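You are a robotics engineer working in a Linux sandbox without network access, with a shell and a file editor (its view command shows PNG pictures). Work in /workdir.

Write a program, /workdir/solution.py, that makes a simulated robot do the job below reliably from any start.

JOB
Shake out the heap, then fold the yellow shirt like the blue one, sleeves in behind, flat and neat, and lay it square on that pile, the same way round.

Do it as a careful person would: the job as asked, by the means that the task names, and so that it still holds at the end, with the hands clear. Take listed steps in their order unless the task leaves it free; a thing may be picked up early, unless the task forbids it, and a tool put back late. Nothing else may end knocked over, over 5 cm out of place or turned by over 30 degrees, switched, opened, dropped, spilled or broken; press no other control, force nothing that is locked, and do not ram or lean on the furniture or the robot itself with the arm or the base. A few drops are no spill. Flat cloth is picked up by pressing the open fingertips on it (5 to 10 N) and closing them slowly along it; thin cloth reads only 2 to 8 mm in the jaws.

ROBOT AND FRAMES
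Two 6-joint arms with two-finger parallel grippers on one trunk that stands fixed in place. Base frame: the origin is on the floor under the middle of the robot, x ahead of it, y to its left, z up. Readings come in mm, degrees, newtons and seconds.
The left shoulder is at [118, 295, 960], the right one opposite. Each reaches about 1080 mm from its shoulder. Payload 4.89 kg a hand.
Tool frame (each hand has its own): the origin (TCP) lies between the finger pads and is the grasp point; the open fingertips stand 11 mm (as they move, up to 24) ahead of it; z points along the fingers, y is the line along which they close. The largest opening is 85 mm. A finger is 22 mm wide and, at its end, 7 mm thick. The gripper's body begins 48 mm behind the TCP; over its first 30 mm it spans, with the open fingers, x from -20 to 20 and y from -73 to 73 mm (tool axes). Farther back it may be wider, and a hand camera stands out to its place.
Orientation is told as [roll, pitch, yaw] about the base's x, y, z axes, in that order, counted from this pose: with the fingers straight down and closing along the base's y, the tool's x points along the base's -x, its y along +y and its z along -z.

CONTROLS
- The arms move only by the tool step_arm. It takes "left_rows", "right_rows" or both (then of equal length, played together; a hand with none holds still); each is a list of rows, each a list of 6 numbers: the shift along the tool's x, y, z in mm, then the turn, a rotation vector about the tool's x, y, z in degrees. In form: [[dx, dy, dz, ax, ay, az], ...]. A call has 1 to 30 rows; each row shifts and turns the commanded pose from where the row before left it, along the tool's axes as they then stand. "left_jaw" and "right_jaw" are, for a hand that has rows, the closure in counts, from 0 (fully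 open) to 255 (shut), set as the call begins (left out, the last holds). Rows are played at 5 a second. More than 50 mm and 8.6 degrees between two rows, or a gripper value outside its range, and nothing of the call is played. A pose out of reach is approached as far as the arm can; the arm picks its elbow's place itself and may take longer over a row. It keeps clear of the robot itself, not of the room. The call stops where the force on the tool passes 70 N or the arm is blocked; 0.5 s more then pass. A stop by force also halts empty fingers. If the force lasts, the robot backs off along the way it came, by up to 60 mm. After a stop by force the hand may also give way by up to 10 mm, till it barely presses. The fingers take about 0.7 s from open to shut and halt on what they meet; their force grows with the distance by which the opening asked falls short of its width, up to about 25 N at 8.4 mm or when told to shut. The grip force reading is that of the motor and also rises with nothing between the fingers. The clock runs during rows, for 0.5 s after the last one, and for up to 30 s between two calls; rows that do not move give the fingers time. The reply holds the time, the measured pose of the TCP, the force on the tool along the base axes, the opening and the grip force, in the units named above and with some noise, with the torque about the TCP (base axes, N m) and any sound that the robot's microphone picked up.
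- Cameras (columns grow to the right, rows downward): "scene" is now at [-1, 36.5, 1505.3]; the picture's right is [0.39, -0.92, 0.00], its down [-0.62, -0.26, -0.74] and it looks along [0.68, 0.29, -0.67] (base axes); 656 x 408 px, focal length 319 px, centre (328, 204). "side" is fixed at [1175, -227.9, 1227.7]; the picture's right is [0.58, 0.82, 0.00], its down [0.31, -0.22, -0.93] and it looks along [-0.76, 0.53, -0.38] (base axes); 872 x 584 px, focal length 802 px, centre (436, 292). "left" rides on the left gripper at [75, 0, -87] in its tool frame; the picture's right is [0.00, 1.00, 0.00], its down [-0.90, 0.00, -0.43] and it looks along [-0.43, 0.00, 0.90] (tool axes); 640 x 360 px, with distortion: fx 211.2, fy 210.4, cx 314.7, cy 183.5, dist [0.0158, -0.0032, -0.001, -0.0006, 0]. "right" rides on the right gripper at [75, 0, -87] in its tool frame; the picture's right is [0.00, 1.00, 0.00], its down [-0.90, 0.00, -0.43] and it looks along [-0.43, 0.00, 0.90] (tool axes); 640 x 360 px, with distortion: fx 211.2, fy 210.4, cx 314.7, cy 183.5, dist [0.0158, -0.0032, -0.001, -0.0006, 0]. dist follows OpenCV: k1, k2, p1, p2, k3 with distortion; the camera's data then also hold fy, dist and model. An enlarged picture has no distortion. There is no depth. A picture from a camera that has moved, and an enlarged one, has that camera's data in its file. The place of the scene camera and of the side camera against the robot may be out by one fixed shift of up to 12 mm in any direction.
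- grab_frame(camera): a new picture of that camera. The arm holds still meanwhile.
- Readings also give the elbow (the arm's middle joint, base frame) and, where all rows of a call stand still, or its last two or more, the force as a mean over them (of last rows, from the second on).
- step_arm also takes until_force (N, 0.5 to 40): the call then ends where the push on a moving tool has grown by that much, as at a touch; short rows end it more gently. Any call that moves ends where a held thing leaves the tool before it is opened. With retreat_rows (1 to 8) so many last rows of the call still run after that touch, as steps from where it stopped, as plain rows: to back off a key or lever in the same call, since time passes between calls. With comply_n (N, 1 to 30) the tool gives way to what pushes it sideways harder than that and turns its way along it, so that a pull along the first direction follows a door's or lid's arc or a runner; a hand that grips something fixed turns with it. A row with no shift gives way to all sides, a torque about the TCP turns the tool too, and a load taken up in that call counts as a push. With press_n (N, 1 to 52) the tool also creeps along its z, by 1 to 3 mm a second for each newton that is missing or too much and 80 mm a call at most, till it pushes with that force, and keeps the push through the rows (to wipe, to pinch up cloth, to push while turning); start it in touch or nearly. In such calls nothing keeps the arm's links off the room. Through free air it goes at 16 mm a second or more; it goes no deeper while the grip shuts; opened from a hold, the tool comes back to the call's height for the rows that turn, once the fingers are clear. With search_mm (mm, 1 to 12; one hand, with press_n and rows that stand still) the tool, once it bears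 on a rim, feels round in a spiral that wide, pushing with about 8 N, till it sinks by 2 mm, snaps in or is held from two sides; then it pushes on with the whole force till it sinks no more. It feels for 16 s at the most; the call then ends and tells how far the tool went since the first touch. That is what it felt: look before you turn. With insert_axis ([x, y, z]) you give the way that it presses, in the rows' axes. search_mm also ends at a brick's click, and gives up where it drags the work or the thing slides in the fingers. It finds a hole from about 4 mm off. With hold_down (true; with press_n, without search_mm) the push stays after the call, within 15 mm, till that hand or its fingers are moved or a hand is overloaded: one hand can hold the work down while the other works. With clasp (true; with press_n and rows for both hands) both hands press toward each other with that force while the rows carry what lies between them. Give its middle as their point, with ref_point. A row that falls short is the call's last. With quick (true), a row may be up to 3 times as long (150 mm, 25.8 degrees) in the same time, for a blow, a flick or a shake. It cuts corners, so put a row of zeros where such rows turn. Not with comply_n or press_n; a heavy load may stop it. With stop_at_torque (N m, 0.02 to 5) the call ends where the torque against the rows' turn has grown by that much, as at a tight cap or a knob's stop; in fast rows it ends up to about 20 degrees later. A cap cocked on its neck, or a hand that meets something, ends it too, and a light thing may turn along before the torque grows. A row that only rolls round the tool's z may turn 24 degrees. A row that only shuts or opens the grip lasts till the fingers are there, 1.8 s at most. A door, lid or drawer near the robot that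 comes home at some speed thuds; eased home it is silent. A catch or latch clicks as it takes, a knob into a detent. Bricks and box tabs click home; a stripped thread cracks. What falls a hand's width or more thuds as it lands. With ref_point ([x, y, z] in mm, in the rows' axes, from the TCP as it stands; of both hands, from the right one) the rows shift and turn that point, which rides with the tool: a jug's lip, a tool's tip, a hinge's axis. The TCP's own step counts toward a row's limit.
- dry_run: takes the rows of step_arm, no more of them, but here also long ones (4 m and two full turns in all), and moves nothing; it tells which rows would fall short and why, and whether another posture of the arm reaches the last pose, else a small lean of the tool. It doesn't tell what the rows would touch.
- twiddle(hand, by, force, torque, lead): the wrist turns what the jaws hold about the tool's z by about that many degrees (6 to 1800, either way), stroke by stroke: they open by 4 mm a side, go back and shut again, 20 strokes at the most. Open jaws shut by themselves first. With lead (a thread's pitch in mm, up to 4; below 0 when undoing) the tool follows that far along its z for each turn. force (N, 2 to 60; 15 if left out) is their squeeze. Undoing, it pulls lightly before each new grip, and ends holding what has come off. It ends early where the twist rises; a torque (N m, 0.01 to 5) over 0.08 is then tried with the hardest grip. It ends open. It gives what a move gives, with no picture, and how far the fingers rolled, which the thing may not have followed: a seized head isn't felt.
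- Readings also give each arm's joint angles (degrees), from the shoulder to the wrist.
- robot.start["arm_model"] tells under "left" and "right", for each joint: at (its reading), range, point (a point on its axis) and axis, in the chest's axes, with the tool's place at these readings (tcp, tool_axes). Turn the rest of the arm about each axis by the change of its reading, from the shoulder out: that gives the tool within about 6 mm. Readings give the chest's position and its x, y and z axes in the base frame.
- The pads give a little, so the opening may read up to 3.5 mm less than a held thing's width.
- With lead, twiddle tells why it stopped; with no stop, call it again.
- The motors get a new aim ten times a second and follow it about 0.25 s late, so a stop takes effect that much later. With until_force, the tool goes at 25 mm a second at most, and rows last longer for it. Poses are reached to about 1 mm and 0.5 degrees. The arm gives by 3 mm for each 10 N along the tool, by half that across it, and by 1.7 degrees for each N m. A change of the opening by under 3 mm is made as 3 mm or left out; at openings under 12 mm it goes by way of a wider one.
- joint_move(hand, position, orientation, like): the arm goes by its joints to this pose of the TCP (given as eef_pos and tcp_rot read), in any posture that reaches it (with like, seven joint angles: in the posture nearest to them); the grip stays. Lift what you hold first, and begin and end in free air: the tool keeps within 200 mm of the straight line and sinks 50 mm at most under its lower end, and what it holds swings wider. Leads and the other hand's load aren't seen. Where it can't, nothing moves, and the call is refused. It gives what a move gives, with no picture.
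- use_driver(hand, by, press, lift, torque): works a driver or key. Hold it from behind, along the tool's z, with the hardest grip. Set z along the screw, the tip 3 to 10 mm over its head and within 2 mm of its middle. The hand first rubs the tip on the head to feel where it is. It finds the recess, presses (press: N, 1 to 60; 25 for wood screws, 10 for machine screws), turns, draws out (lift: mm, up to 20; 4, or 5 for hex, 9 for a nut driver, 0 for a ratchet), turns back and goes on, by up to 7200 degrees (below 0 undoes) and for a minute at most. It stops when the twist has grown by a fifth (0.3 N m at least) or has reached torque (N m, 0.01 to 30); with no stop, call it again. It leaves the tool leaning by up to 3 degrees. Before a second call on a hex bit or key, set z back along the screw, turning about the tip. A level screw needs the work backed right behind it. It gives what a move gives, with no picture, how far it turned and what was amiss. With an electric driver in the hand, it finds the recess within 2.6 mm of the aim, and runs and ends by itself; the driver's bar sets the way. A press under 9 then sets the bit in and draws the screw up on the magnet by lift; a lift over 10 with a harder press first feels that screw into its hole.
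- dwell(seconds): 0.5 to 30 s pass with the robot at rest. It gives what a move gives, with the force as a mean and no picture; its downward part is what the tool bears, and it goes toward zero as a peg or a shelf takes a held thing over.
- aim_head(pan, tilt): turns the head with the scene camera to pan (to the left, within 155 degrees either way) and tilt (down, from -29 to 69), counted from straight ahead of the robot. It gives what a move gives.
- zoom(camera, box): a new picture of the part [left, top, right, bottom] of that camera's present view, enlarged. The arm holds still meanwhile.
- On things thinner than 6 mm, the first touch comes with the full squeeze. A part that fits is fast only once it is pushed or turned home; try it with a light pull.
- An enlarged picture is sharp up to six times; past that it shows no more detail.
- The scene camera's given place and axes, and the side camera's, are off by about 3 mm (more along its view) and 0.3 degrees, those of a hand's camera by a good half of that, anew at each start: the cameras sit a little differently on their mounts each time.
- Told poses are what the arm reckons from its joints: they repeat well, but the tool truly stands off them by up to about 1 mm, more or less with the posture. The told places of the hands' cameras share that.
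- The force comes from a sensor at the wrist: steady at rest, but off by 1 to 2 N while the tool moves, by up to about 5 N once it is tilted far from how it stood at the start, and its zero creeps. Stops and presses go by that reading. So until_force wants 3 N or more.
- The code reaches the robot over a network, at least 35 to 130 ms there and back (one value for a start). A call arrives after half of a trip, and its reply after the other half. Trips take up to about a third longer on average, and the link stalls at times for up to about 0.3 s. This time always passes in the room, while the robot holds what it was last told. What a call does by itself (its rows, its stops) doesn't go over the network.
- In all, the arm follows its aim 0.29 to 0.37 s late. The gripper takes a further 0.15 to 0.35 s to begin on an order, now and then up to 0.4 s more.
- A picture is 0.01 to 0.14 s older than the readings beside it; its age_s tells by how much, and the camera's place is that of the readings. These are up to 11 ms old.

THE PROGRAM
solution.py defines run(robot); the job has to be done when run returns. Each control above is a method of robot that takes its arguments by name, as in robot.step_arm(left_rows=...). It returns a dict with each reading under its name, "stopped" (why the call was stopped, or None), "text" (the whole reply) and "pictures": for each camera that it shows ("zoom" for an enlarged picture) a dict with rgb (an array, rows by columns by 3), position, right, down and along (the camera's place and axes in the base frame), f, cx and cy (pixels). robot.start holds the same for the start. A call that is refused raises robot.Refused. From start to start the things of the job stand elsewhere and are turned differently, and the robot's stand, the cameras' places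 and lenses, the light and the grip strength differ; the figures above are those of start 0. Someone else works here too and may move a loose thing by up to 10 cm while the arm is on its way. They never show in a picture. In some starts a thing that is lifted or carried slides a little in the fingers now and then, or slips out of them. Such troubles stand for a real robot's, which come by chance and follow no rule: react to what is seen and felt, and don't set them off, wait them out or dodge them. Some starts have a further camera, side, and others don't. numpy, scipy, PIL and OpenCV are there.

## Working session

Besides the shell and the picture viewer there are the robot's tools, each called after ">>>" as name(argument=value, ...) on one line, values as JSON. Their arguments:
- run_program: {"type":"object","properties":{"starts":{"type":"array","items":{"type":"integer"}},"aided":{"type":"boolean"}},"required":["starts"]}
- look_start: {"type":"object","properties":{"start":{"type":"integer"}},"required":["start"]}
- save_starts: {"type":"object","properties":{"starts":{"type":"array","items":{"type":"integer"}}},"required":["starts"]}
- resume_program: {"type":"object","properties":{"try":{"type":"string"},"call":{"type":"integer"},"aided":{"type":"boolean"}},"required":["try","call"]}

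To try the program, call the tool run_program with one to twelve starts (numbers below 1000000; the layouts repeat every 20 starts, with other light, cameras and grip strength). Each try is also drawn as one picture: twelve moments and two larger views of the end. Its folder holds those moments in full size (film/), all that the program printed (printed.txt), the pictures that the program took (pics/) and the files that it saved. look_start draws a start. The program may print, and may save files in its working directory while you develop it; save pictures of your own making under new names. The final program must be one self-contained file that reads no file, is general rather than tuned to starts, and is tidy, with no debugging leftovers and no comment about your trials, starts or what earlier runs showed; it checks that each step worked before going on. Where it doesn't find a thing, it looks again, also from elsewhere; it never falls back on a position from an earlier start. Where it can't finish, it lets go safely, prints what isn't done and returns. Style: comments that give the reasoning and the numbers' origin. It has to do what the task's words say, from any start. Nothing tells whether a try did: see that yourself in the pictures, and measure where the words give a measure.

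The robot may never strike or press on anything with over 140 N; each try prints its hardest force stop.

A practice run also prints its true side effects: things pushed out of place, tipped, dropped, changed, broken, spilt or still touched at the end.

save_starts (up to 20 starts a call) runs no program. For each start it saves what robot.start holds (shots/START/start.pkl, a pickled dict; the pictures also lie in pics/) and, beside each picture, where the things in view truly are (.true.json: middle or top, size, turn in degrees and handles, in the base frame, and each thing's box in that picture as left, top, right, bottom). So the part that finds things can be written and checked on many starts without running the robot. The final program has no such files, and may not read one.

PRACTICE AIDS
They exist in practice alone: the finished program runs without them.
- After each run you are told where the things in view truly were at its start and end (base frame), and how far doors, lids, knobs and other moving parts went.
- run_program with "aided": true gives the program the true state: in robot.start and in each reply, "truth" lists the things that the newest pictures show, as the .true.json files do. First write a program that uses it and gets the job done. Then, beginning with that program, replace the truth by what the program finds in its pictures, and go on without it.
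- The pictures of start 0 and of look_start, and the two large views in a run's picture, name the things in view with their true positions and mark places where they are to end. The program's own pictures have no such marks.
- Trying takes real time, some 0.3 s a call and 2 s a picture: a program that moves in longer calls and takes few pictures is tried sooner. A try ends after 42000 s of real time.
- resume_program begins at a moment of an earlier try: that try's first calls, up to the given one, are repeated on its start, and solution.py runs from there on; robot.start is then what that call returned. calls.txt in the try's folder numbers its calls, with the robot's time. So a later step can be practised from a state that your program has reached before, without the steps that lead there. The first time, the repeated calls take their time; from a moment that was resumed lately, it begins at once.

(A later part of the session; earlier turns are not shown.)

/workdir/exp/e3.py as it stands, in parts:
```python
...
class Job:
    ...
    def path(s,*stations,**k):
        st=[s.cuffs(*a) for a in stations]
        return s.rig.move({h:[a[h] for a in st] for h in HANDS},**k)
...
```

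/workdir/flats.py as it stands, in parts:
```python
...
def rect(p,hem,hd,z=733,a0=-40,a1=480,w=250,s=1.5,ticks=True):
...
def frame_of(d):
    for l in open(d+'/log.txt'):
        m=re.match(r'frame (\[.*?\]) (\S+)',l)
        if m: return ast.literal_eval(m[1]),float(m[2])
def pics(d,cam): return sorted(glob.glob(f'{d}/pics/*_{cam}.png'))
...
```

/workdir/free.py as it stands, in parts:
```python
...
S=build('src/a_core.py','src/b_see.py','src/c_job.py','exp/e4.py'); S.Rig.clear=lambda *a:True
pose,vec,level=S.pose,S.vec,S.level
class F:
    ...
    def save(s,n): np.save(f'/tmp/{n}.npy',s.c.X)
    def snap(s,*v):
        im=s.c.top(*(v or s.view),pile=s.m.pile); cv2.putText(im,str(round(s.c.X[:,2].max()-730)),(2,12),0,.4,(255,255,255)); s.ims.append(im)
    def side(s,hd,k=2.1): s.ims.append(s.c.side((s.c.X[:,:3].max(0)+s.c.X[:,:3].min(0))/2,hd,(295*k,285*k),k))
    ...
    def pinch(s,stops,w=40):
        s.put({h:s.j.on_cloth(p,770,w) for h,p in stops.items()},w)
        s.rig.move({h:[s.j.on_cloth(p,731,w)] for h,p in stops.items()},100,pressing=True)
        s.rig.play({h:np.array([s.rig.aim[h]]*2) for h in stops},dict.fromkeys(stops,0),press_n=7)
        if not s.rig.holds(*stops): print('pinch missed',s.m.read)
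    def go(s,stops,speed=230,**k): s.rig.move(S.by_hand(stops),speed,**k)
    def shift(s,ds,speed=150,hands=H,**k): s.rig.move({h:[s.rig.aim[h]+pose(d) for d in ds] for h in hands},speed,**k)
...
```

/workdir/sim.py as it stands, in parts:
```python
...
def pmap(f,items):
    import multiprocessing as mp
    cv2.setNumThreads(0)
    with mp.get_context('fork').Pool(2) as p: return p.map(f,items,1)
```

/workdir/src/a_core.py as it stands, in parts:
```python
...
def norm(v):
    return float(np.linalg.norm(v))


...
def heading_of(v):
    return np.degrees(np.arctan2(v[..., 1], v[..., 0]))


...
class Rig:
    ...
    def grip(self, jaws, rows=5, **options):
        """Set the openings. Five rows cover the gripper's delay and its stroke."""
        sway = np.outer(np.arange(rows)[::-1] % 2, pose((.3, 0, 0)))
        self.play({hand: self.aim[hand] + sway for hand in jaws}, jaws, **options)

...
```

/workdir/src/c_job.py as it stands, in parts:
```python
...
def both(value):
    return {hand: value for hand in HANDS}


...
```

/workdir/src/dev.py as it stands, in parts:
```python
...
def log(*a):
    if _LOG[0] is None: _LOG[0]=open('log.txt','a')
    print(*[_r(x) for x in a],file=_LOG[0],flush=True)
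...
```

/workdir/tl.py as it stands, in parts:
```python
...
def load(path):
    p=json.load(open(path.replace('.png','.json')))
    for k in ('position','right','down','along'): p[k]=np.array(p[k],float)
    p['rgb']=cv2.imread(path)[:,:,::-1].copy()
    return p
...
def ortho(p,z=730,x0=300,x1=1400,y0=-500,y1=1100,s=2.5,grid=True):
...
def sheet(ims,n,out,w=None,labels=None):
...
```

```bash
cd /workdir; cat mock.py src/dev.py mk.sh tl.py flats.py stack.py; cat exp/e4.py
```

```text
"""Kinematic stand-in with flat synthetic pictures: finds code errors and reach problems."""
import pickle, json, sys, time, traceback, inspect, io, numpy as np, cv2
from scipy.spatial.transform import Rotation as Rot
DOWN=np.diag([-1.,1,-1]); H=('left','right')
EDGE={0:515,1:465,2:465,3:515,4:515,5:415,6:465,7:515,8:415,9:515,10:465,11:365,12:415,13:465,14:465,15:465,16:465,17:415,18:465,19:465}
lv=lambda h:np.array([np.cos(np.radians(h)),np.sin(np.radians(h)),0])
HALF=[(0,130),(230,157),(440,200),(445,150),(350,125),(385,57),(370,0)]
def sym(half): return half+[(a,-t) for a,t in half[::-1]]
class Mock:
    class Refused(Exception): pass
    def __init__(s,i,front=True):
        s.i=i; s.front=front; s.start=pickle.load(open(f'/workdir/shots/{i}/start.pkl','rb')); s.T={}
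        for c in('scene','side','right','left'):
            try: s.T.update({t['name']:t for t in json.load(open(f'/workdir/shots/{i}/pics/000_{c}.true.json'))['things']})
            except FileNotFoundError: pass
        s.T.setdefault('folded blue shirt',dict(name='folded blue shirt',centre=[809,-83,768],yaw=-97))
        s.r=dict(s.start); s.p={h:(np.array(s.r[h+'_eef_pos']),Rot.from_euler('xyz',s.r[h+'_tcp_rot'],degrees=True).as_matrix()@DOWN) for h in H}
        s.head=(18,38); s.hangs=0; s.shape=None; s.wrapped=2; s.cpu=0
    def step_arm(s,**k):
        s.r=dict(s.r,stopped=None,pictures={}); q=3 if k.get('quick') else 1
        assert not(k.get('quick') and 'press_n' in k)
        assert len({len(k[h+'_rows']) for h in H if h+'_rows' in k})==1
        for h in H:
            rows=k.get(h+'_rows')
            if rows is None: assert h+'_jaw' not in k; continue
            n=len(rows); assert 1<=n<=30; p,R=s.p[h]
            for j,r in enumerate(rows):
                assert np.linalg.norm(r[:3])<=50*q and np.linalg.norm(r[3:])<=8.6*q,r
                p=p+R@r[:3]; R=R@Rot.from_rotvec(r[3:],degrees=True).as_matrix()
                top=781 if np.linalg.norm((p-s.T['folded blue shirt']['centre'])[:2])<95 else 730
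                if 'until_force' in k and (p+24*R[:,2])[2]-11*abs(R[2,0])<top+2: s.r['stopped']='touch'; n=j; break
            s.p[h]=(p,R); s.r[h+'_eef_pos']=p.round(1).tolist(); s.r[h+'_tcp_rot']=Rot.from_matrix(R@DOWN).as_euler('xyz',degrees=True).round(1).tolist()
            if h+'_jaw' in k: assert 0<=k[h+'_jaw']<=255; s.r[h+'_gripper_width']=max(4,85*(1-k[h+'_jaw']/255))
        s.r['clock']=round(s.r['clock']+n*.2+.65+(3 if 'press_n' in k else 0),1)
        return s.r
    def cam(s,c):
        if c=='scene':
            a=lv(s.head[0])*np.cos(np.radians(s.head[1]))-[0,0,np.sin(np.radians(s.head[1]))]; r=lv(s.head[0]-90)
            return dict(position=np.array([0,30,1505.]),right=r,down=np.cross(a,r),along=a,f=s.start['pictures']['scene']['f'],cx=328,cy=204),(408,656)
        p,R=s.p[c]; return dict(position=p+R@[75,0,-87],right=R[:,1],down=R@[-.902,0,-.431],along=R@[-.431,0,.902],f=211.2,cx=314.7,cy=183.5),(360,640)
    def render(s,c,size,name):
        t0=time.process_time(); im=np.zeros((*size,3),np.uint8); im[:]=(85,65,55)
        def poly(P,col):
            Q=(np.array(P,float)-c['position'])@np.array([c['right'],c['down'],c['along']]).T; out=[]
            for a,b in zip(Q,np.roll(Q,-1,0)):
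                if a[2]>20: out.append(a)
                if (a[2]>20)!=(b[2]>20): out.append(a+(b-a)*(20-a[2])/(b[2]-a[2]))
            if out: o=np.array(out); cv2.fillPoly(im,[np.int32(16*(o[:,:2]/o[:,2:]*c['f']+[c['cx'],c['cy']]))],col,cv2.LINE_8,4)
        E=EDGE[s.i]; poly([(E,-300,730),(E+810,-300,730),(E+810,940,730),(E,940,730)],(80,85,68))
        b=s.T['folded blue shirt']; m=np.array([*b['centre'][:2],781]); poly([m+129*lv(b['yaw']+45+90*k) for k in range(4)],(60,85,130))
        poly([m+60*lv(b['yaw']+90)+14*lv(60*k) for k in range(6)],(45,65,100))
        fr={}; f=sys._getframe()
        while f: fr.setdefault(f.f_code.co_name,f); f=f.f_back
        job=next((v for f in fr.values() for v in f.f_locals.values() if type(v).__name__.startswith('Job')),None)
        Y=(200,150,40); tip={h:s.p[h][0]+24*s.p[h][1][:,2] for h in H}; mid=(tip['left']+tip['right'])/2; cuffs=[[0,0,0]]*4
        if 'take_lowest' in fr:
            L=(350,690)[min(fr['take_cuffs'].f_locals['_'],1)]; v=lv(np.degrees(np.arctan2(*(np.array([700,80])-c['position'][:2])[::-1]))+90)
            poly([np.array([700,80,1590-z])+t*v for z,t in((0,22),(L,22),(L,-22),(0,-22))],Y)
        elif 'shake_out' in fr:
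            s.wrapped-=1; poly([mid+[0,t,-z] for z,t in sym([(60,200),(120,160),(280 if s.wrapped<0 else 200,128)])],Y)
        elif job is not None and job.hem and 'lift_heap' not in fr:
            if 'look_down' not in fr and mid[2]>1200:
                poly([mid+[0,t,-a] for a,t in sym(HALF)],Y)
                if s.front: poly([mid+[0,t,-a] for a,t in((230,35),(230,-35),(310,0))],(200,200,190)); s.front=False
            else:
                hem,hd=job.hem; W=lambda a,t:np.array([*hem[:2],732])-a*lv(hd)+t*lv(hd+90)
                if s.shape: s.shape(poly,W,job,fr)
                else: poly([W(a,t) for a,t in sym(HALF)],Y)
                cuffs=[W(440,175).tolist(),W(440,-175).tolist()]
        else: poly([np.array([*s.T['yellow shirt']['centre'][:2],765])+90*lv(30*k) for k in range(12)],Y)
        s.cpu+=time.process_time()-t0
        return dict(pictures={name:dict(c,rgb=im)},truth=[dict(name='yellow shirt',own_corners=cuffs),b])
    def grab_frame(s,camera): return s.render(*s.cam(camera),camera)
    def zoom(s,camera,box):
        c,size=s.cam(camera); assert 0<=box[0]<box[2]<=size[1] and 0<=box[1]<box[3]<=size[0],box
        k=min(size[1]/(box[2]-box[0]),size[0]/(box[3]-box[1])); c.update(f=c['f']*k,cx=size[1]/2+(c['cx']-(box[0]+box[2])/2)*k,cy=size[0]/2+(c['cy']-(box[1]+box[3])/2)*k)
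        return s.render(c,size,'zoom')
    def aim_head(s,pan,tilt): s.head=(pan,tilt); return s.r
    def dwell(s,seconds): return s.r
if __name__=='__main__':
    import solution as S
    np.set_printoptions(precision=0,suppress=True,linewidth=200); why=[]
    _c,_p=S.Rig.clear,S.Rig.plan
    def clear(r,tr):
        ok=_c(r,tr)
        if not ok:
            n=len(next(iter(tr.values()))); T={h:tr.get(h,np.tile(r.aim[h],(n,1))) for h in H}; A={h:S.Postures(h,T[h]) for h in H}
            g=S.Postures.gaps(A['left'].balls,A['right'].balls).diagonal(); k=g.argmin()
            if g[k]<=-4: S.log('WHY gap',g[k],T['left'][k],T['right'][k])
            for h in tr:
                if not A[h].reachable.all(): k=np.argmin(A[h].reachable); S.log('WHY reach',h,k,n,T[h][k],A[h].stretch[k])
                hr=r.headroom(A[h].balls)
                if hr.min()<=0: S.log('WHY room',h,T[h][hr.argmin()],hr.min())
        return ok
    def plan(r,ways,touching=(),empty=False,**kw):
        o=_p(r,ways,touching,empty,**kw)
        if o is None:
            for k,w in enumerate(zip(*ways.values())):
                if not np.isfinite(r.settle(dict(zip(ways,w)),k in touching)[1]): S.log('WHY stop',k,w,[r.settle({h:x},k in touching)[1] for h,x in zip(ways,w)])
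        return o
    S.Rig.clear,S.Rig.plan=clear,plan
    for i in (map(int,sys.argv[1:]) if sys.argv[1:] else range(20)):
        S._LOG[0]=open(f'/tmp/mock{i}.txt','w'); m=Mock(i); t=time.process_time(); out=sys.stdout; sys.stdout=io.StringIO(); S.run(m); txt=sys.stdout.getvalue(); sys.stdout=out
        print(i,txt.strip().split('\n')[-1],'| clock',m.r['clock'],'cpu',round(time.process_time()-t-m.cpu,1),*[l[:230] for l in open(f'/tmp/mock{i}.txt').read().split('\n') if l.startswith(('WHY','place'))][-3:])


# ======== development wrapper
import time as _time, traceback as _tb
_LOG=[None]; VAR={}
def V(name,default): return VAR.get(name,default)
_IDS=[[570.7,508.7],[408.1,513.0],[431.3,482.0],[531.2,491.8],[452.1,460.7],[507.4,605.1],[472.0,554.7],[468.5,470.1],[482.3,550.5],[541.1,569.7],[441.1,586.7],[550.7,102.5],[528.4,499.0],[484.7,578.4],[409.3,501.1],[449.3,632.1],[420.5,474.0],[505.9,550.2],[388.9,545.3],[406.3,433.1]]
def _r(x):
    if isinstance(x,np.ndarray): return np.round(x,1).tolist()
    if isinstance(x,(float,np.floating)): return round(float(x),2)
    if isinstance(x,(list,tuple)): return [_r(y) for y in x]
    if isinstance(x,dict): return {k:_r(y) for k,y in x.items()}
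    return x
def log(*a):
    if _LOG[0] is None: _LOG[0]=open('log.txt','a')
    print(*[_r(x) for x in a],file=_LOG[0],flush=True)
class _Late(BaseException): pass
class _Spy:
    def __init__(s,r): s._r=r; s.start=r.start; s.Refused=r.Refused; s.n=0; s.t0=_time.time(); s.shirt=None; s.pile=None
    def __getattr__(s,name):
        f=getattr(s._r,name)
        def call(**k):
            if LIMIT<_time.time()-T0 and _time.time()-s.t0>LIMIT-600: raise _Late()
            r=f(**k); s.n+=1
            o={a:b for a,b in k.items() if not a.endswith('rows') and a!='box'}
            hs=[h for h in HANDS if h+'_rows' in k and h+'_eef_pos' in r]
            who='>'.join(x.name for x in _tb.extract_stack() if x.filename.endswith('solution.py') and x.name not in('run','call','play','move','travel','picture','close_up'))
            log(f"#{s.n} {who} {name[:4]} {len(k[hs[0]+'_rows']) if hs else ''} {o} t={r.get('clock')} real={_time.time()-s.t0:.0f}",*[f"| {h[0]} {[round(x) for x in r[h+'_eef_pos']]} {[round(x) for x in r[h+'_tcp_rot']]} F{r[h+'_ft_force']} w{r[h+'_gripper_width']}" for h in hs], ('STOP '+r['stopped'][:110]) if r.get('stopped') else '')
            extra=[l for l in r.get('text','').split('\n') if (l.split(':')[0] not in r or 'short' in l or 'sound' in l or 'heard' in l) and l!=r.get('stopped') and 'allow a turn' not in l]
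            if extra and hs: log('    TEXT',' / '.join(extra)[:300])
            for t in r.get('truth') or []:
                if t['name']=='yellow shirt' and r.get('pictures'): s.shirt=t; log('    truth',{a:t[a] for a in t if a not in('name','box')})
                if t['name']=='folded blue shirt' and r.get('pictures'): s.pile=t
            return r
        return call
_run=run
def run(robot):
    d=np.linalg.norm(np.array(_IDS)-robot.start['left_eef_pos'][:2],axis=1); VAR.clear()
    if d.min()<3: VAR.update(globals().get('VARS',{}).get(int(d.argmin()),{}))
    log('VAR',VAR)
    try: _run(_Spy(robot))
    except _Late: print('cut by wall limit')
    except Exception: log(_tb.format_exc()); print(_tb.format_exc()[-120:])
#!/bin/bash
# usage: mk.sh LIMIT_SECONDS files...
L=$1; shift
( cat "$@" /workdir/src/dev.py; echo "T0=$(date +%s); LIMIT=$L" ) > /workdir/solution.py
import cv2, numpy as np, json, pickle, glob, os
def load(path):
    p=json.load(open(path.replace('.png','.json')))
    for k in ('position','right','down','along'): p[k]=np.array(p[k],float)
    p['rgb']=cv2.imread(path)[:,:,::-1].copy()
    return p
def project(p,P):
    d=np.asarray(P,float)-p['position']
    z=d@p['along']; x=d@p['right']/z; y=d@p['down']/z
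    if p.get('dist') is not None:
        k1,k2,p1,p2,k3=p['dist']; r=np.minimum(x*x+y*y,4); g=1+k1*r+k2*r*r+k3*r**3
        x,y=x*g+2*p1*x*y+p2*(r+2*x*x), y*g+p1*(r+2*y*y)+2*p2*x*y
    u=p['f']*x+p['cx']; v=p.get('fy',p['f'])*y+p['cy']
    return np.stack([np.where(z>0,u,-1e4),np.where(z>0,v,-1e4)],-1)
def ortho(p,z=730,x0=300,x1=1400,y0=-500,y1=1100,s=2.5,grid=True):
    xs=np.arange(x1,x0,-s); ys=np.arange(y1,y0,-s)
    X,Y=np.meshgrid(xs,ys,indexing='ij')
    uv=project(p,np.stack([X,Y,X*0+z],-1)).astype(np.float32)
    im=cv2.remap(np.ascontiguousarray(p['rgb'][:,:,::-1]),uv[...,0],uv[...,1],cv2.INTER_LINEAR)
    if grid:
        for x in range(int(np.ceil(x0/100))*100,x1,100):
            for y in range(int(np.ceil(y0/100))*100,y1,100):
                cv2.drawMarker(im,(int((y1-y)/s),int((x1-x)/s)),(255,255,255),0,4)
            cv2.putText(im,str(x),(0,int((x1-x)/s)),0,.35,(0,255,255))
        for y in range(int(np.ceil(y0/100))*100,y1,100): cv2.putText(im,str(y),(int((y1-y)/s)-10,im.shape[0]-3),0,.35,(0,255,255))
    return im
def sheet(ims,n,out,w=None,labels=None):
    if w: ims=[cv2.resize(i,(w,int(i.shape[0]*w/i.shape[1])),interpolation=cv2.INTER_AREA) for i in ims]
    H=max(i.shape[0] for i in ims); W=max(i.shape[1] for i in ims)
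    r=(len(ims)+n-1)//n; S=np.zeros((r*H,n*W,3),np.uint8)
    for k,i in enumerate(ims):
        S[k//n*H:k//n*H+i.shape[0],k%n*W:k%n*W+i.shape[1]]=i
        if labels: cv2.putText(S,str(labels[k]),(k%n*W+30,k//n*H+16),0,.55,(0,0,255),2)
    cv2.imwrite(out,S)
from tl import *
import sys,re,ast
def lv(h): return np.array([np.cos(np.radians(h)),np.sin(np.radians(h)),0])
def rect(p,hem,hd,z=733,a0=-40,a1=480,w=250,s=1.5,ticks=True):
    A,T=np.meshgrid(np.arange(a0,a1,s),np.arange(w,-w,-s),indexing='ij')
    P=np.array([hem[0],hem[1],z])-A[...,None]*lv(hd)+T[...,None]*lv(hd+90)
    uv=project(p,P).astype(np.float32)
    im=cv2.remap(np.ascontiguousarray(p['rgb'][:,:,::-1]),uv[...,0],uv[...,1],cv2.INTER_CUBIC)
    if ticks:
        for a in range(0,a1,100):
            for t in (-92,0,92): cv2.drawMarker(im,(int((w-t)/s),int((a-a0)/s)),(255,0,0),0,4)
    return im
def frame_of(d):
    for l in open(d+'/log.txt'):
        m=re.match(r'frame (\[.*?\]) (\S+)',l)
        if m: return ast.literal_eval(m[1]),float(m[2])
def pics(d,cam): return sorted(glob.glob(f'{d}/pics/*_{cam}.png'))
def nflat(d,key='flat>look_down grab'): return sum(key in l for l in open(d+'/log.txt'))
import cv2,numpy as np,sys
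I=[cv2.imread(f'/workdir/v/{n}.png') for n in sys.argv[1:]]; cv2.imwrite('/workdir/v/a.png',np.vstack([cv2.resize(b,(1500,int(b.shape[0]*1500/b.shape[1])),interpolation=cv2.INTER_AREA) for b in I]))
class Job2(Job):
    def flat(s):
        hem,hd=s.hem; c=Cloth(s.look_down('left',hem-270*level(hd),hd),hem-230*level(hd)+2*UP,hd); return c
    def frame(s,c):
        l,r=c.end_corners(s.hem[1]); hem=at_height((l+r)/2,s.rig.table); hd=heading_of(l-r)-90
        Q=c.trunk()-hem; S,T=-Q@level(hd),Q@level(hd+90)
        ss=np.arange(25,200,12.); mid=[(T[abs(S-a)<3].max()+T[abs(S-a)<3].min())/2 for a in ss]
        k,b=np.polyfit(ss,mid,1); log('frame',hem,hd,np.degrees(k),b,norm(l-r))
        s.hem=hem+b*level(hd+90),hd-.6*np.degrees(k)
    def at(s,a,t,z=0):
        hem,hd=s.hem; return at_height(hem-a*level(hd)+t*level(hd+90),s.rig.table+z)
    def local(s,P):
        hem,hd=s.hem; Q=P-hem; return -Q@level(hd),Q@level(hd+90)
    def fold(s,ways,opening,speed,thick=2):
        rig=s.rig; way=rig.plan(ways,touching=[0],empty=True)
        if not way: raise Setback('no fold plan')
        if not s.pinch({h:w[0] for h,w in way.items()},opening,thick):
            VAR['fast']=0; s.let_go(way); return None
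        return way
    def sleeve(s,c,sg):
        rig=s.rig; hd=s.hem[1]
        cuffs=[vec(*p) for p in rig.robot.shirt['own_corners'][:2]]; cuff=max(cuffs,key=lambda p:sg*s.local(p)[1])
        D=np.linalg.norm((c.points-cuff)[:,:2],axis=1); g=c.points[D<40].mean(0); b=c.points[D<85].mean(0)
        out=nearest(heading_of(g-b),hd+180); log('cuff',cuff,s.local(cuff),g,out)
        k=V('reach',1.0); a0,t0=s.local(g); R=235*k; F=90
        path=[(a0,t0*sg,0),(a0-15,t0*sg,50),(300,170,150),(190,F+20,R-8),(165,F-R*.55,R*.8),(160,F-R*.87,R*.42),(125,0,80),(110,25,22)]
        way=s.fold({'left':[pose(s.at(a,t*sg,z),out if i<2 else hd+180) for i,(a,t,z) in enumerate(path)]},60,200)
        if not way: return False
        w=way['left']; rig.move({'left':w[1:6]},220,smooth=2); s.peek(); rig.move({'left':w[6:]},200); s.let_go(['left'],40); return True
    def peek(s):
        s.rig.close_up([s.at(a,t) for a in(0,450) for t in(-200,200)])
    def tuck(s,c,a,sg,F,tilt):
        rig=s.rig; hd=s.hem[1]; S,T=s.local(c.points); T=T*sg; e=T[abs(S-a)<8].max(); log('tuck',a,sg,e)
        if e<F+22: return
        p=e-12; r=p-F; q=F-r+14
        path=[(p,0,0),(p-.3*r,.7*r,.3),(F,r,.7),(q,max(30,.4*r),1)]
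        way=s.fold({'left':[pose(s.at(a,t*sg,z),hd) for t,z,f in path]},40,100)
        if not way: return
        w=way['left']; sign=sg*np.sign(np.cos(np.radians(w[0][3]-hd)))
        w=[x+pose((0,0,0),0,0,sign*tilt*f) for x,(_,_,f) in zip(w,path)]
        rig.move(rig.plan({'left':w[1:]}),150); s.peek(); s.let_go(['left'],22)
        rig.move(rig.plan({'left':[rig.aim['left']+pose(-sg*30*level(hd+90)+3*UP)]}),100)

def run(robot):
    j=Job2(robot); rig=j.rig; j.survey(); p=rig.pile; log('survey',rig.table,j.edge,p.middle,p.heading,p.length,p.width,robot.pile)
    span=j.take_cuffs(0); log('span',span); j.shake_out(span); j.lay_by_cuffs(span); j.lay_face_down()
    c=j.flat(); j.frame(c); print('flat',rig.reading['clock'])
    if V('first','')=='hem': j.tuck(c,22,-1,84,45); c=j.flat()
    if V('first','')=='pit': j.tuck(c,195,-1,88,45); c=j.flat()
    for sg in(-1,1):
        for k in range(2):
            ok=j.sleeve(c,sg); c=j.flat()
            if ok: break
    j.tuck(c,22,-1,84,V('tilt',45)); j.flat()
VARS={0:dict(fast=0,reach=1.0),13:dict(fast=1,reach=.9,tilt=0),2:dict(fast=1,reach=1.0,first='hem'),12:dict(fast=0,reach=.9,first='pit'),
 3:dict(fast=1,tip_parity=0),4:dict(fast=0,tip_parity=1,first='hem'),6:dict(fast=1,tip_parity=1,reach=1.08),7:dict(fast=0,tip_parity=0,reach=.95),10:dict(fast=1,tip_parity=0,first='pit'),
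 9:dict(fast=0,tip_parity=1,reach=1.08),11:dict(fast=1,reach=.95),1:dict(fast=0,tip_parity=1,tilt=0)}
```

```bash
cd /workdir; ls -la /tmp/t*.py /tmp/s*.npy; cat /tmp/t4.py /tmp/t5.py /tmp/t6.py /tmp/t7.py
```

```text
-rw-r--r-- 1 agent agent 50688 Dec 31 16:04 /tmp/s2a.npy
-rw-r--r-- 1 agent agent 50688 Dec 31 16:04 /tmp/s2b.npy
-rw-r--r-- 1 agent agent 50688 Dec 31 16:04 /tmp/s2c.npy
-rw-r--r-- 1 agent agent 50688 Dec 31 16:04 /tmp/s2d.npy
-rw-r--r-- 1 agent agent 50688 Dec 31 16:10 /tmp/s2e.npy
-rw-r--r-- 1 agent agent 50688 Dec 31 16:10 /tmp/s2f.npy
-rw-r--r-- 1 agent agent 50688 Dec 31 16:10 /tmp/s2g.npy
-rw-r--r-- 1 agent agent 50688 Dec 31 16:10 /tmp/s2h.npy
-rw-r--r-- 1 agent agent 50688 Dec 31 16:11 /tmp/s2i.npy
-rw-r--r-- 1 agent agent 50688 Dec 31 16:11 /tmp/s2j.npy
-rw-r--r-- 1 agent agent 50688 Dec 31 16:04 /tmp/s3a.npy
-rw-r--r-- 1 agent agent 50688 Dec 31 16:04 /tmp/s3b.npy
-rw-r--r-- 1 agent agent 50688 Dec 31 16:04 /tmp/s3c.npy
-rw-r--r-- 1 agent agent 50688 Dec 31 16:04 /tmp/s3d.npy
-rw-r--r-- 1 agent agent 50688 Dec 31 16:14 /tmp/s3e.npy
-rw-r--r-- 1 agent agent 50688 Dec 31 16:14 /tmp/s3f.npy
-rw-r--r-- 1 agent agent 50688 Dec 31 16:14 /tmp/s3g.npy
-rw-r--r-- 1 agent agent 50688 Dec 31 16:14 /tmp/s3i.npy
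-rw-r--r-- 1 agent agent 50688 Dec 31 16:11 /tmp/s4a.npy
-rw-r--r-- 1 agent agent 50688 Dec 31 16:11 /tmp/s4b.npy
-rw-r--r-- 1 agent agent 50688 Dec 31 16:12 /tmp/s4c.npy
-rw-r--r-- 1 agent agent 50688 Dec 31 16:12 /tmp/s4d.npy
-rw-r--r-- 1 agent agent 50688 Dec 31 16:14 /tmp/s4e.npy
-rw-r--r-- 1 agent agent 50688 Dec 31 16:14 /tmp/s4f.npy
-rw-r--r-- 1 agent agent 50688 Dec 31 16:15 /tmp/s4g.npy
-rw-r--r-- 1 agent agent 50688 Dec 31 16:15 /tmp/s4i.npy
-rw-r--r-- 1 agent agent 50688 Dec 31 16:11 /tmp/s5a.npy
-rw-r--r-- 1 agent agent 50688 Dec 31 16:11 /tmp/s5b.npy
-rw-r--r-- 1 agent agent 50688 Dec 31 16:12 /tmp/s5c.npy
-rw-r--r-- 1 agent agent 50688 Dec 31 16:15 /tmp/s5collar0.npy
-rw-r--r-- 1 agent agent 50688 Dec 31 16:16 /tmp/s5collar90.npy
-rw-r--r-- 1 agent agent 50688 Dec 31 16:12 /tmp/s5d.npy
-rw-r--r-- 1 agent agent 50688 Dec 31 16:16 /tmp/s5hem0.npy
-rw-r--r-- 1 agent agent 50688 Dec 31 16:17 /tmp/s5hem90.npy
-rw-r--r-- 1 agent agent   733 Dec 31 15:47 /tmp/t1.py
-rw-r--r-- 1 agent agent   881 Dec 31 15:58 /tmp/t2.py
-rw-r--r-- 1 agent agent  1323 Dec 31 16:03 /tmp/t3.py
-rw-r--r-- 1 agent agent   914 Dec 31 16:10 /tmp/t4.py
-rw-r--r-- 1 agent agent  1921 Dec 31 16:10 /tmp/t5.py
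-rw-r--r-- 1 agent agent  1687 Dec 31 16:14 /tmp/t6.py
-rw-r--r-- 1 agent agent  1845 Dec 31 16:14 /tmp/t7.py
from free import *
def one(v):
    name,sl,up,c=v; f=F(c=c); f.m.s1((640,360),180,up=-1); span=220; roll=90; tilt=60
    def st(p,hd,z,tl=0,dz=0):
        w=np.sqrt(span**2-dz**2)/2
        return {h:pose(vec(*p,730+z-S.SIDE[h]*dz/2)+S.SIDE[h]*w*level(hd+90),hd+roll,0,tl) for h in H}
    f.pinch(st((650,360),0,0),32)
    f.go([st((652,360),0,40),st((740 if up else 640,360),0,260),st((720 if up else 620,330),0,460),st((700,300),0,540)],420,smooth=4)
    P=lambda d:(vec(660,90,0)-d*level(-90-sl))[:2]; dz=span*np.sin(np.radians(sl))
    f.go([st(P(400),-90-sl,500,0,dz),st(P(440),-90-sl,430,0,dz),st(P(340),-90-sl*.5,240,tilt/2,dz*.85),st(P(130),-90,50,tilt,dz*.3),st(P(0),-90,12,tilt)],280,smooth=3)
    f.rig.grip(S.both(26),2); f.shift([(0,-35,6),(0,-40,70)]); f.snap(); f.save('s2'+name)
    return f.ims
show(one,[('e',20,1,13),('f',20,0,13),('g',20,1,11),('h',30,1,13),('i',30,0,15),('j',30,0,12)],6,'b')
from free import *
def one(v):
    name,hr,hl,fr,tr=v; f=F('s3a'); c=f.c; f.view=((660,230),0,(400,460),1.62)
    sg=1 if c.at(10,120)[0]>700 else -1; Fx=(c.at(20,sg*88)[0]+c.at(330,sg*88)[0])/2
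    hem=c.at(20,sg*128); hem[0]-=9; sl=c.at(258,sg*215); P={'left':sl,'right':hem}; hd={'left':0,'right':hr}
    f.pinch({h:pose(P[h],hd[h]) for h in H},34); stops=[]
    for th in(25,60,90,120,150,180):
        o={}
        for h in H:
            r=P[h][0]-Fx; q=np.radians(th); L=hl*th/180*(h=='right')
            o[h]=pose((Fx+r*np.cos(q)+10*th/180,P[h][1],733+r*np.sin(q)*.85+16*th/180),hd[h],L*(hd[h]==0),-L*(hd[h]==90))
        stops.append(o)
    f.go(stops,200,smooth=2); f.rig.grip(S.both(24),2); f.shift([(-25,0,10),(-30,0,70)]); f.snap(); f.save('s4'+name)
    X=c.X; mid=(c.at(350,0)[0]+c.at(330,0)[0])/2; y0=np.percentile(X[:,1],1); half=70 if fr==0 else 74; y1=c.at(355,70)[1]-12
    def st(x,y,z,L,roll,hd=0): return {h:pose(vec(x,y,730+z)+S.SIDE[h]*half*level(hd),roll+hd,L*(roll==90),L*(roll==0)) for h in H}
    f.pinch(st(mid,y1,0,-30*(fr==90),fr),34); R=(y1-y0-25)/2
    f.go([st(mid,y1-R+R*np.cos(np.radians(th)),5+R*.85*np.sin(np.radians(th))+22*th/180,th/180*60,fr) for th in(25,60,90,120,150,180)],220,smooth=2)
    f.rig.grip(S.both(24),2); f.shift([(0,-30,10),(0,-40,70)]); f.snap(); f.save('s5'+name)
    y=c.at(355,70)[1]+14; mid=(c.at(350,0)[0]+c.at(330,0)[0])/2
    f.pinch(st(mid,y,0,0,tr),44); f.snap(); pm,ph=f.m.pm,f.m.ph
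    def on(d,z,L): p=pm+d*level(ph); return st(p[0],p[1],51+z,L,tr,ph+90)
    f.go([st(mid,y+20,100,0,tr),st(mid,y+60,260,0,tr),on(-70,215,0)],220,smooth=3,rest=2); f.side(ph,1.1)
    f.go([on(-80,165,0),on(-30,120,10),on(40,55,20),on(62,18,20)],150,smooth=2)
    f.rig.grip(S.both(40),2); f.shift([25*level(ph)+(0,0,15),30*level(ph)+(0,0,70)]); f.snap(pm,ph,(280,280),1.); 
    return f.ims
show(one,[('a',90,50,0,0),('b',0,50,90,90),('c',0,0,0,90),('d',90,0,90,0)])
from free import *
def one(v):
    name,src,c=v; f=F(src,c=c); c=f.c; sg=1 if c.at(10,120)[0]>660 else -1; f.view=((720,240),0,(560,540),1.9)
    def at(a,t):
        w=np.exp(-np.sum((c.R-(a,sg*t))**2,1)/120); return w@c.X[:,:3]/w.sum()
    hem,sh=at(14,86),at(336,86); L=S.norm((hem-sh)[:2])+5; hd=S.heading_of(sh-hem); f.pinch({'left':pose(sh,hd),'right':pose(hem,hd)},30)
    def st(x,z,tl=0): return {'left':pose((x,80+L,730+z),90,0,-tl),'right':pose((x,80,730+z),90,0,-tl)}
    f.go([st(hem[0],40),st(hem[0]-60,250),st(840,520,30)],330,smooth=4,rest=3)
    f.go([st(880,460,45),st(920,390,45),st(800,200,45),st(620,40,50),st(555,14,50)],260,smooth=3)
    f.rig.grip(S.both(24),2); f.shift([(-30,0,10),(-40,0,70)]); f.snap(); f.save('s3'+name)
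    X=c.X[:,:3]; x0=np.percentile(X[:,0],3); Fx=x0+174; y0=at(0,0)[1]; far=X[X[:,0]>X[:,0].max()-35].mean(0); hem=at(16,-128); hem[0]-=4
    sh=vec(Fx,y0+348,730); L1=S.norm((far-sh)[:2]); P={'left':far,'right':hem}; hd={'left':0,'right':90}
    f.pinch({h:pose(P[h],hd[h]) for h in H},36); stops=[]
    for th in(25,60,90,120,145):
        q=np.radians(th); stops.append({h:pose((Fx+(P[h][0]-Fx)*np.cos(q)+14*th/180,P[h][1],733+(P[h][0]-Fx)*np.sin(q)*.92+12*th/180),hd[h],0,-50*th/180*(h=='right')*0) for h in H})
    d=vec(x0+60,y0,730)-sh; d/=S.norm(d); end=sh+(L1-22)*d; last=pose((2*Fx-hem[0]+14,hem[1],748),90)
    stops+=[{'left':pose(sh+(L1-32)*d+(0,0,70),0),'right':last},{'left':pose(end+(0,0,25),0),'right':last}]
    f.go(stops,220,smooth=2); f.rig.grip(S.both(24),2); f.shift([(-10,0,10),(-15,0,70)]); f.snap(); f.save('s4'+name)
    return f.ims
show(one,[('e','s2e',13),('f','s2f',13),('g','s2g',11),('i','s2i',15)],8,'b')
from free import *
def one(v):
    src,mode,fr,tr=v; f=F(src); c=f.c; f.view=((640,230),0,(400,460),1.62); X=c.X
    mid=(np.percentile(X[:,0],2)+np.percentile(X[:,0],98))/2; y0=np.percentile(X[:,1],.5); y1=y0+345; pm,ph=f.m.pm,f.m.ph
    def st(x,y,z,L,roll,hd=0,half=None): return {h:pose(vec(x,y,730+z)+S.SIDE[h]*(half or(70 if roll==0 else 58))*level(hd),roll+hd,L*(roll==90),L*(roll==0)+8*S.SIDE[h]*(roll==90)) for h in H}
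    def pinch(y,roll,w):
        f.pinch(st(mid,y,0,0,roll,0,70 if roll==0 else 66),w)
    def on(d,z,L): p=pm+d*level(ph); return st(p[0],p[1],51+z,L,tr,ph+90)
    if mode=='drape':
        pinch(y1-12,tr,34); f.go([st(mid,y1-40,100,0,tr),st(mid,y0+120,330,0,tr),on(80,430,0)],260,smooth=3,rest=2); f.side(ph,1.4)
        f.go([on(85,330,0),on(0,240,0),on(-85,150,0),on(-30,120,10),on(40,55,40),on(62,28,50)],150,smooth=2)
    else:
        a,b,k=(y1-12,y0+30,1) if mode=='collar' else (y0+14,y1-28,-1); pinch(a,fr,34); R=(a-b)/2
        f.go([st(mid,a-R+R*np.cos(np.radians(th)),5+abs(R)*.85*np.sin(np.radians(th))+18*th/180,k*th/180*60,fr) for th in(25,60,90,120,150,180)],220,smooth=2)
        f.rig.grip(S.both(26),2); f.shift([(0,-35*k,6),(0,-40*k,70)]); f.snap(); f.save('s5'+mode+str(fr))
        y=(c.at(350,75)[1]+c.at(350,-75)[1])/2+14*k; pinch(y,tr,44)
        f.go([st(mid,y+20*k,100,0,tr),st(mid,y+60*k,260,0,tr),on(-80,215,0)],220,smooth=3,rest=2); f.side(ph,1.1)
        L=0 if k==1 else 55; f.go([on(-92,160,0),on(-40,120,0),on(30,55,L*.7),on(55,12+L/5,L)],150,smooth=2)
    f.rig.grip(S.both(40),2); f.shift([12*level(ph)+(0,0,4),20*level(ph)+(0,0,70)]); f.snap(pm,ph,(280,280),1.); 
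    return (f.ims+[f.ims[0]*0])[:3]
R=pmap(one,[('s4e','collar',90,0),('s4f','collar',0,0),('s4e','hem',0,90),('s4e','drape',90,90),('s4f','collar',90,90),('s4f','hem',90,0)]); sheet(sum(R,[]),6,'/workdir/v/a.png')
```

```bash
cd /workdir; ls runs | tr '\n' ' '; ls runs/010_start0 runs/010_start0/pics | head -60; cat shots/0/pics/000_scene.true.json | head -c 2500
```

```text
002_start0 003_start0 003_start1 003_start11 003_start3 003_start5 003_start9 004_start0 004_start1 004_start11 004_start12 004_start13 004_start2 004_start3 004_start4 004_start5 004_start6 004_start8 004_start9 005_start0 006_start9 007_start0 008_start0 009_start0 009_start1 009_start10 009_start11 009_start12 009_start13 009_start2 009_start3 009_start4 009_start6 009_start7 009_start9 010_start0 010_start1 010_start10 010_start11 010_start12 010_start13 010_start2 010_start3 010_start4 010_start6 010_start7 010_start9 runs/010_start0:
calls.txt
film
film.png
log.txt
pics
printed.txt
solution.py

runs/010_start0/pics:
000_left.json
000_left.png
000_right.json
000_right.png
000_scene.json
000_scene.png
000_side.json
000_side.png
003_scene.json
003_scene.png
005_left.json
005_left.png
007_scene.json
007_scene.png
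009_scene.json
009_scene.png
014_right.json
014_right.png
019_right.json
019_right.png
021_scene.json
021_scene.png
023_left.json
023_left.png
030_zoom.json
030_zoom.png
031_right.json
031_right.png
039_zoom.json
039_zoom.png
040_left.json
040_left.png
046_zoom.json
046_zoom.png
047_left.json
047_left.png
054_zoom.json
054_zoom.png
059_left.json
059_left.png
066_zoom.json
066_zoom.png
071_left.json
071_left.png
078_zoom.json
078_zoom.png
083_left.json
083_left.png
090_zoom.json
090_zoom.png
{"time_s": 0.0, "things": [{"name": "yellow shirt", "centre": [749.0, 329.0, 753.0], "corners": [[845.0, 306.0, 754.0], [760.0, 447.0, 736.0], [655.0, 361.0, 754.0], [770.0, 244.0, 737.0]], "top_z": 800.0, "own_corners": [[662.0, 290.0, 732.0], [659.0, 359.0, 733.0], [748.0, 403.0, 743.0], [812.0, 296.0, 735.0]], "lies_open": 0.2, "neck": [771.0, 384.0, 732.0], "box": [305, 187, 360, 235]}, {"name": "folded blue shirt", "centre": [675.0, -61.0, 768.0], "size": [184.0, 183.0, 26.0], "yaw": -80.0, "tilt": 0, "foot_top_z": [756.0, 781.0], "box": [418, 233, 484, 291]}, {"name": "folded white shirt", "centre": [668.0, -57.0, 743.0], "size": [184.0, 183.0, 26.0], "yaw": -82.0, "tilt": 0, "foot_top_z": [729.0, 757.0], "box": [417, 277, 482, 299]}]}
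```

View /workdir/start0/pics/000_side.png

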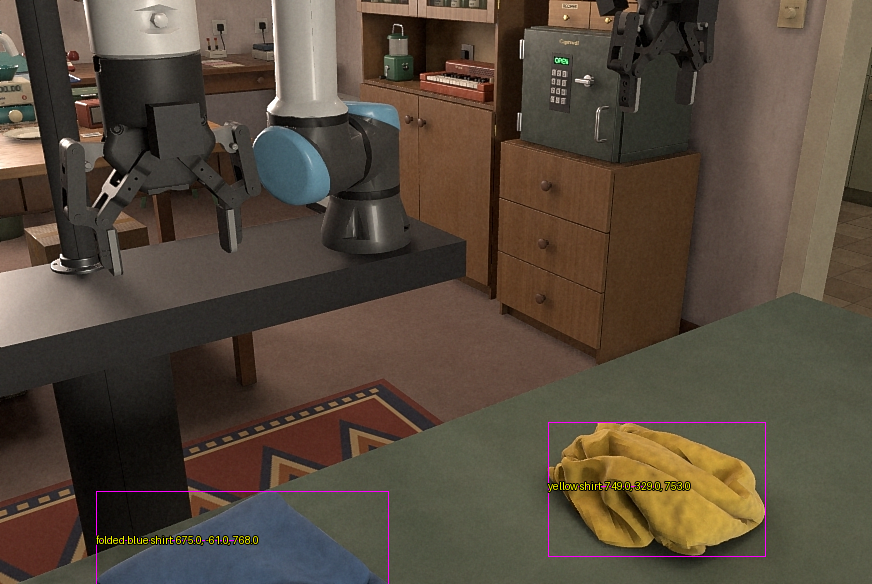

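```bash
cd /workdir; cat > /tmp/v1.py <<'E'
from flats import *
ims=[];lab=[]
for k in (0,2,3,4,6,7,10,12,13,9):
    d=f'runs/010_start{k}'; P=pics(d,'left'); 
    L=[l for l in open(d+'/log.txt') if 'grab' in l and "'left'" in l]
    i=[j for j,l in enumerate(L) if 'take_hem' in l][0]
    ims.append(ortho(load(P[i+1]),732,500,1100,50,800,2.5)); lab.append(k)
for k in (0,2,3,4,6,7,10,12,13,9):
    d=f'runs/010_start{k}'; P=pics(d,'left'); 
    L=[l for l in open(d+'/log.txt') if 'grab' in l and "'left'" in l]
    i=[j for j,l in enumerate(L) if 'flat>' in l][0]; hem,hd=frame_of(d)
    ims.append(rect(load(P[i+1]),hem,hd,a0=-40,a1=520,w=345,s=2.3)); lab.append(k)
sheet(ims,5,'v/a.png',labels=lab)
E
python3 - <<'E'
import sys; sys.path.insert(0,'/workdir'); exec(open('/tmp/v1.py').read())
E
```

```text
(no output)
```

View /workdir/v/a.png

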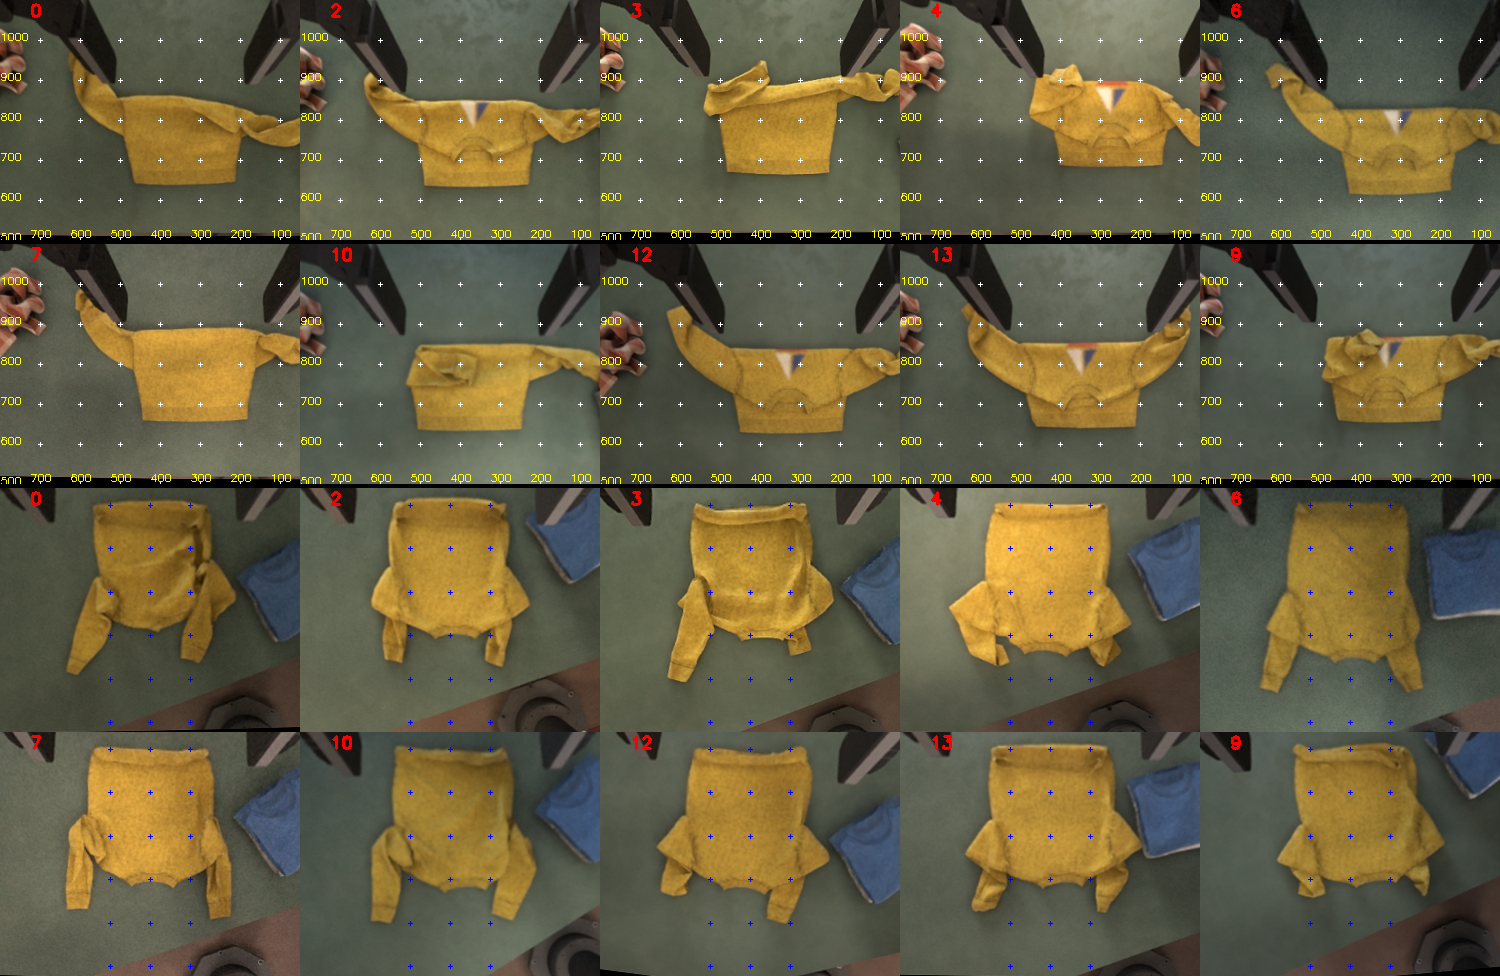

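```bash
cd /workdir
export OMP_NUM_THREADS=1 OPENBLAS_NUM_THREADS=1; cat > /tmp/t8.py <<'E'
import sys; sys.path.insert(0,'/workdir')
from free import *
def one(v):
    name,src,c,dy=v; f=F(src,c=c); c=f.c; sg=1 if c.at(10,120)[0]>660 else -1; f.view=((740,280),0,(560,600),2.1); f.snap()
    def at(a,t):
        w=np.exp(-np.sum((c.R-(a,sg*t))**2,1)/120); return w@c.X[:,:3]/w.sum()
    hem,sh=at(14,86),at(336,86); L=S.norm((hem-sh)[:2])+5; hd=S.heading_of(sh-hem); f.pinch({'left':pose(sh,hd),'right':pose(hem,hd)},30)
    def st(x,z,tl=0,y=0): return {'left':pose((x,80+L+y,730+z),90,0,-tl),'right':pose((x,80+y,730+z),90,0,-tl)}
    f.go([st(hem[0],40),st(hem[0]-60,250),st(840,530,30,-dy)],330,smooth=4,rest=3); f.side(0)
    f.go([st(930,470,45,-dy),st(940,420,45,-dy),st(810,230,45),st(620,40,50),st(555,14,50)],260,smooth=3)
    f.rig.grip(S.both(24),2); f.shift([(-30,0,10),(-40,0,70)]); f.snap(); f.save('s3'+name)
    return f.ims
R=pmap(one,[('e','s2e',13,110),('f','s2f',13,110),('g','s2g',11,150),('i','s2i',15,150),('h','s2h',13,190),('j','s2j',12,190)]); sheet(sum(R,[]),6,'/workdir/v/a.png')
E
time python3 /tmp/t8.py
```

```text
real	0m45.283s
user	1m28.886s
sys	0m0.189s
```

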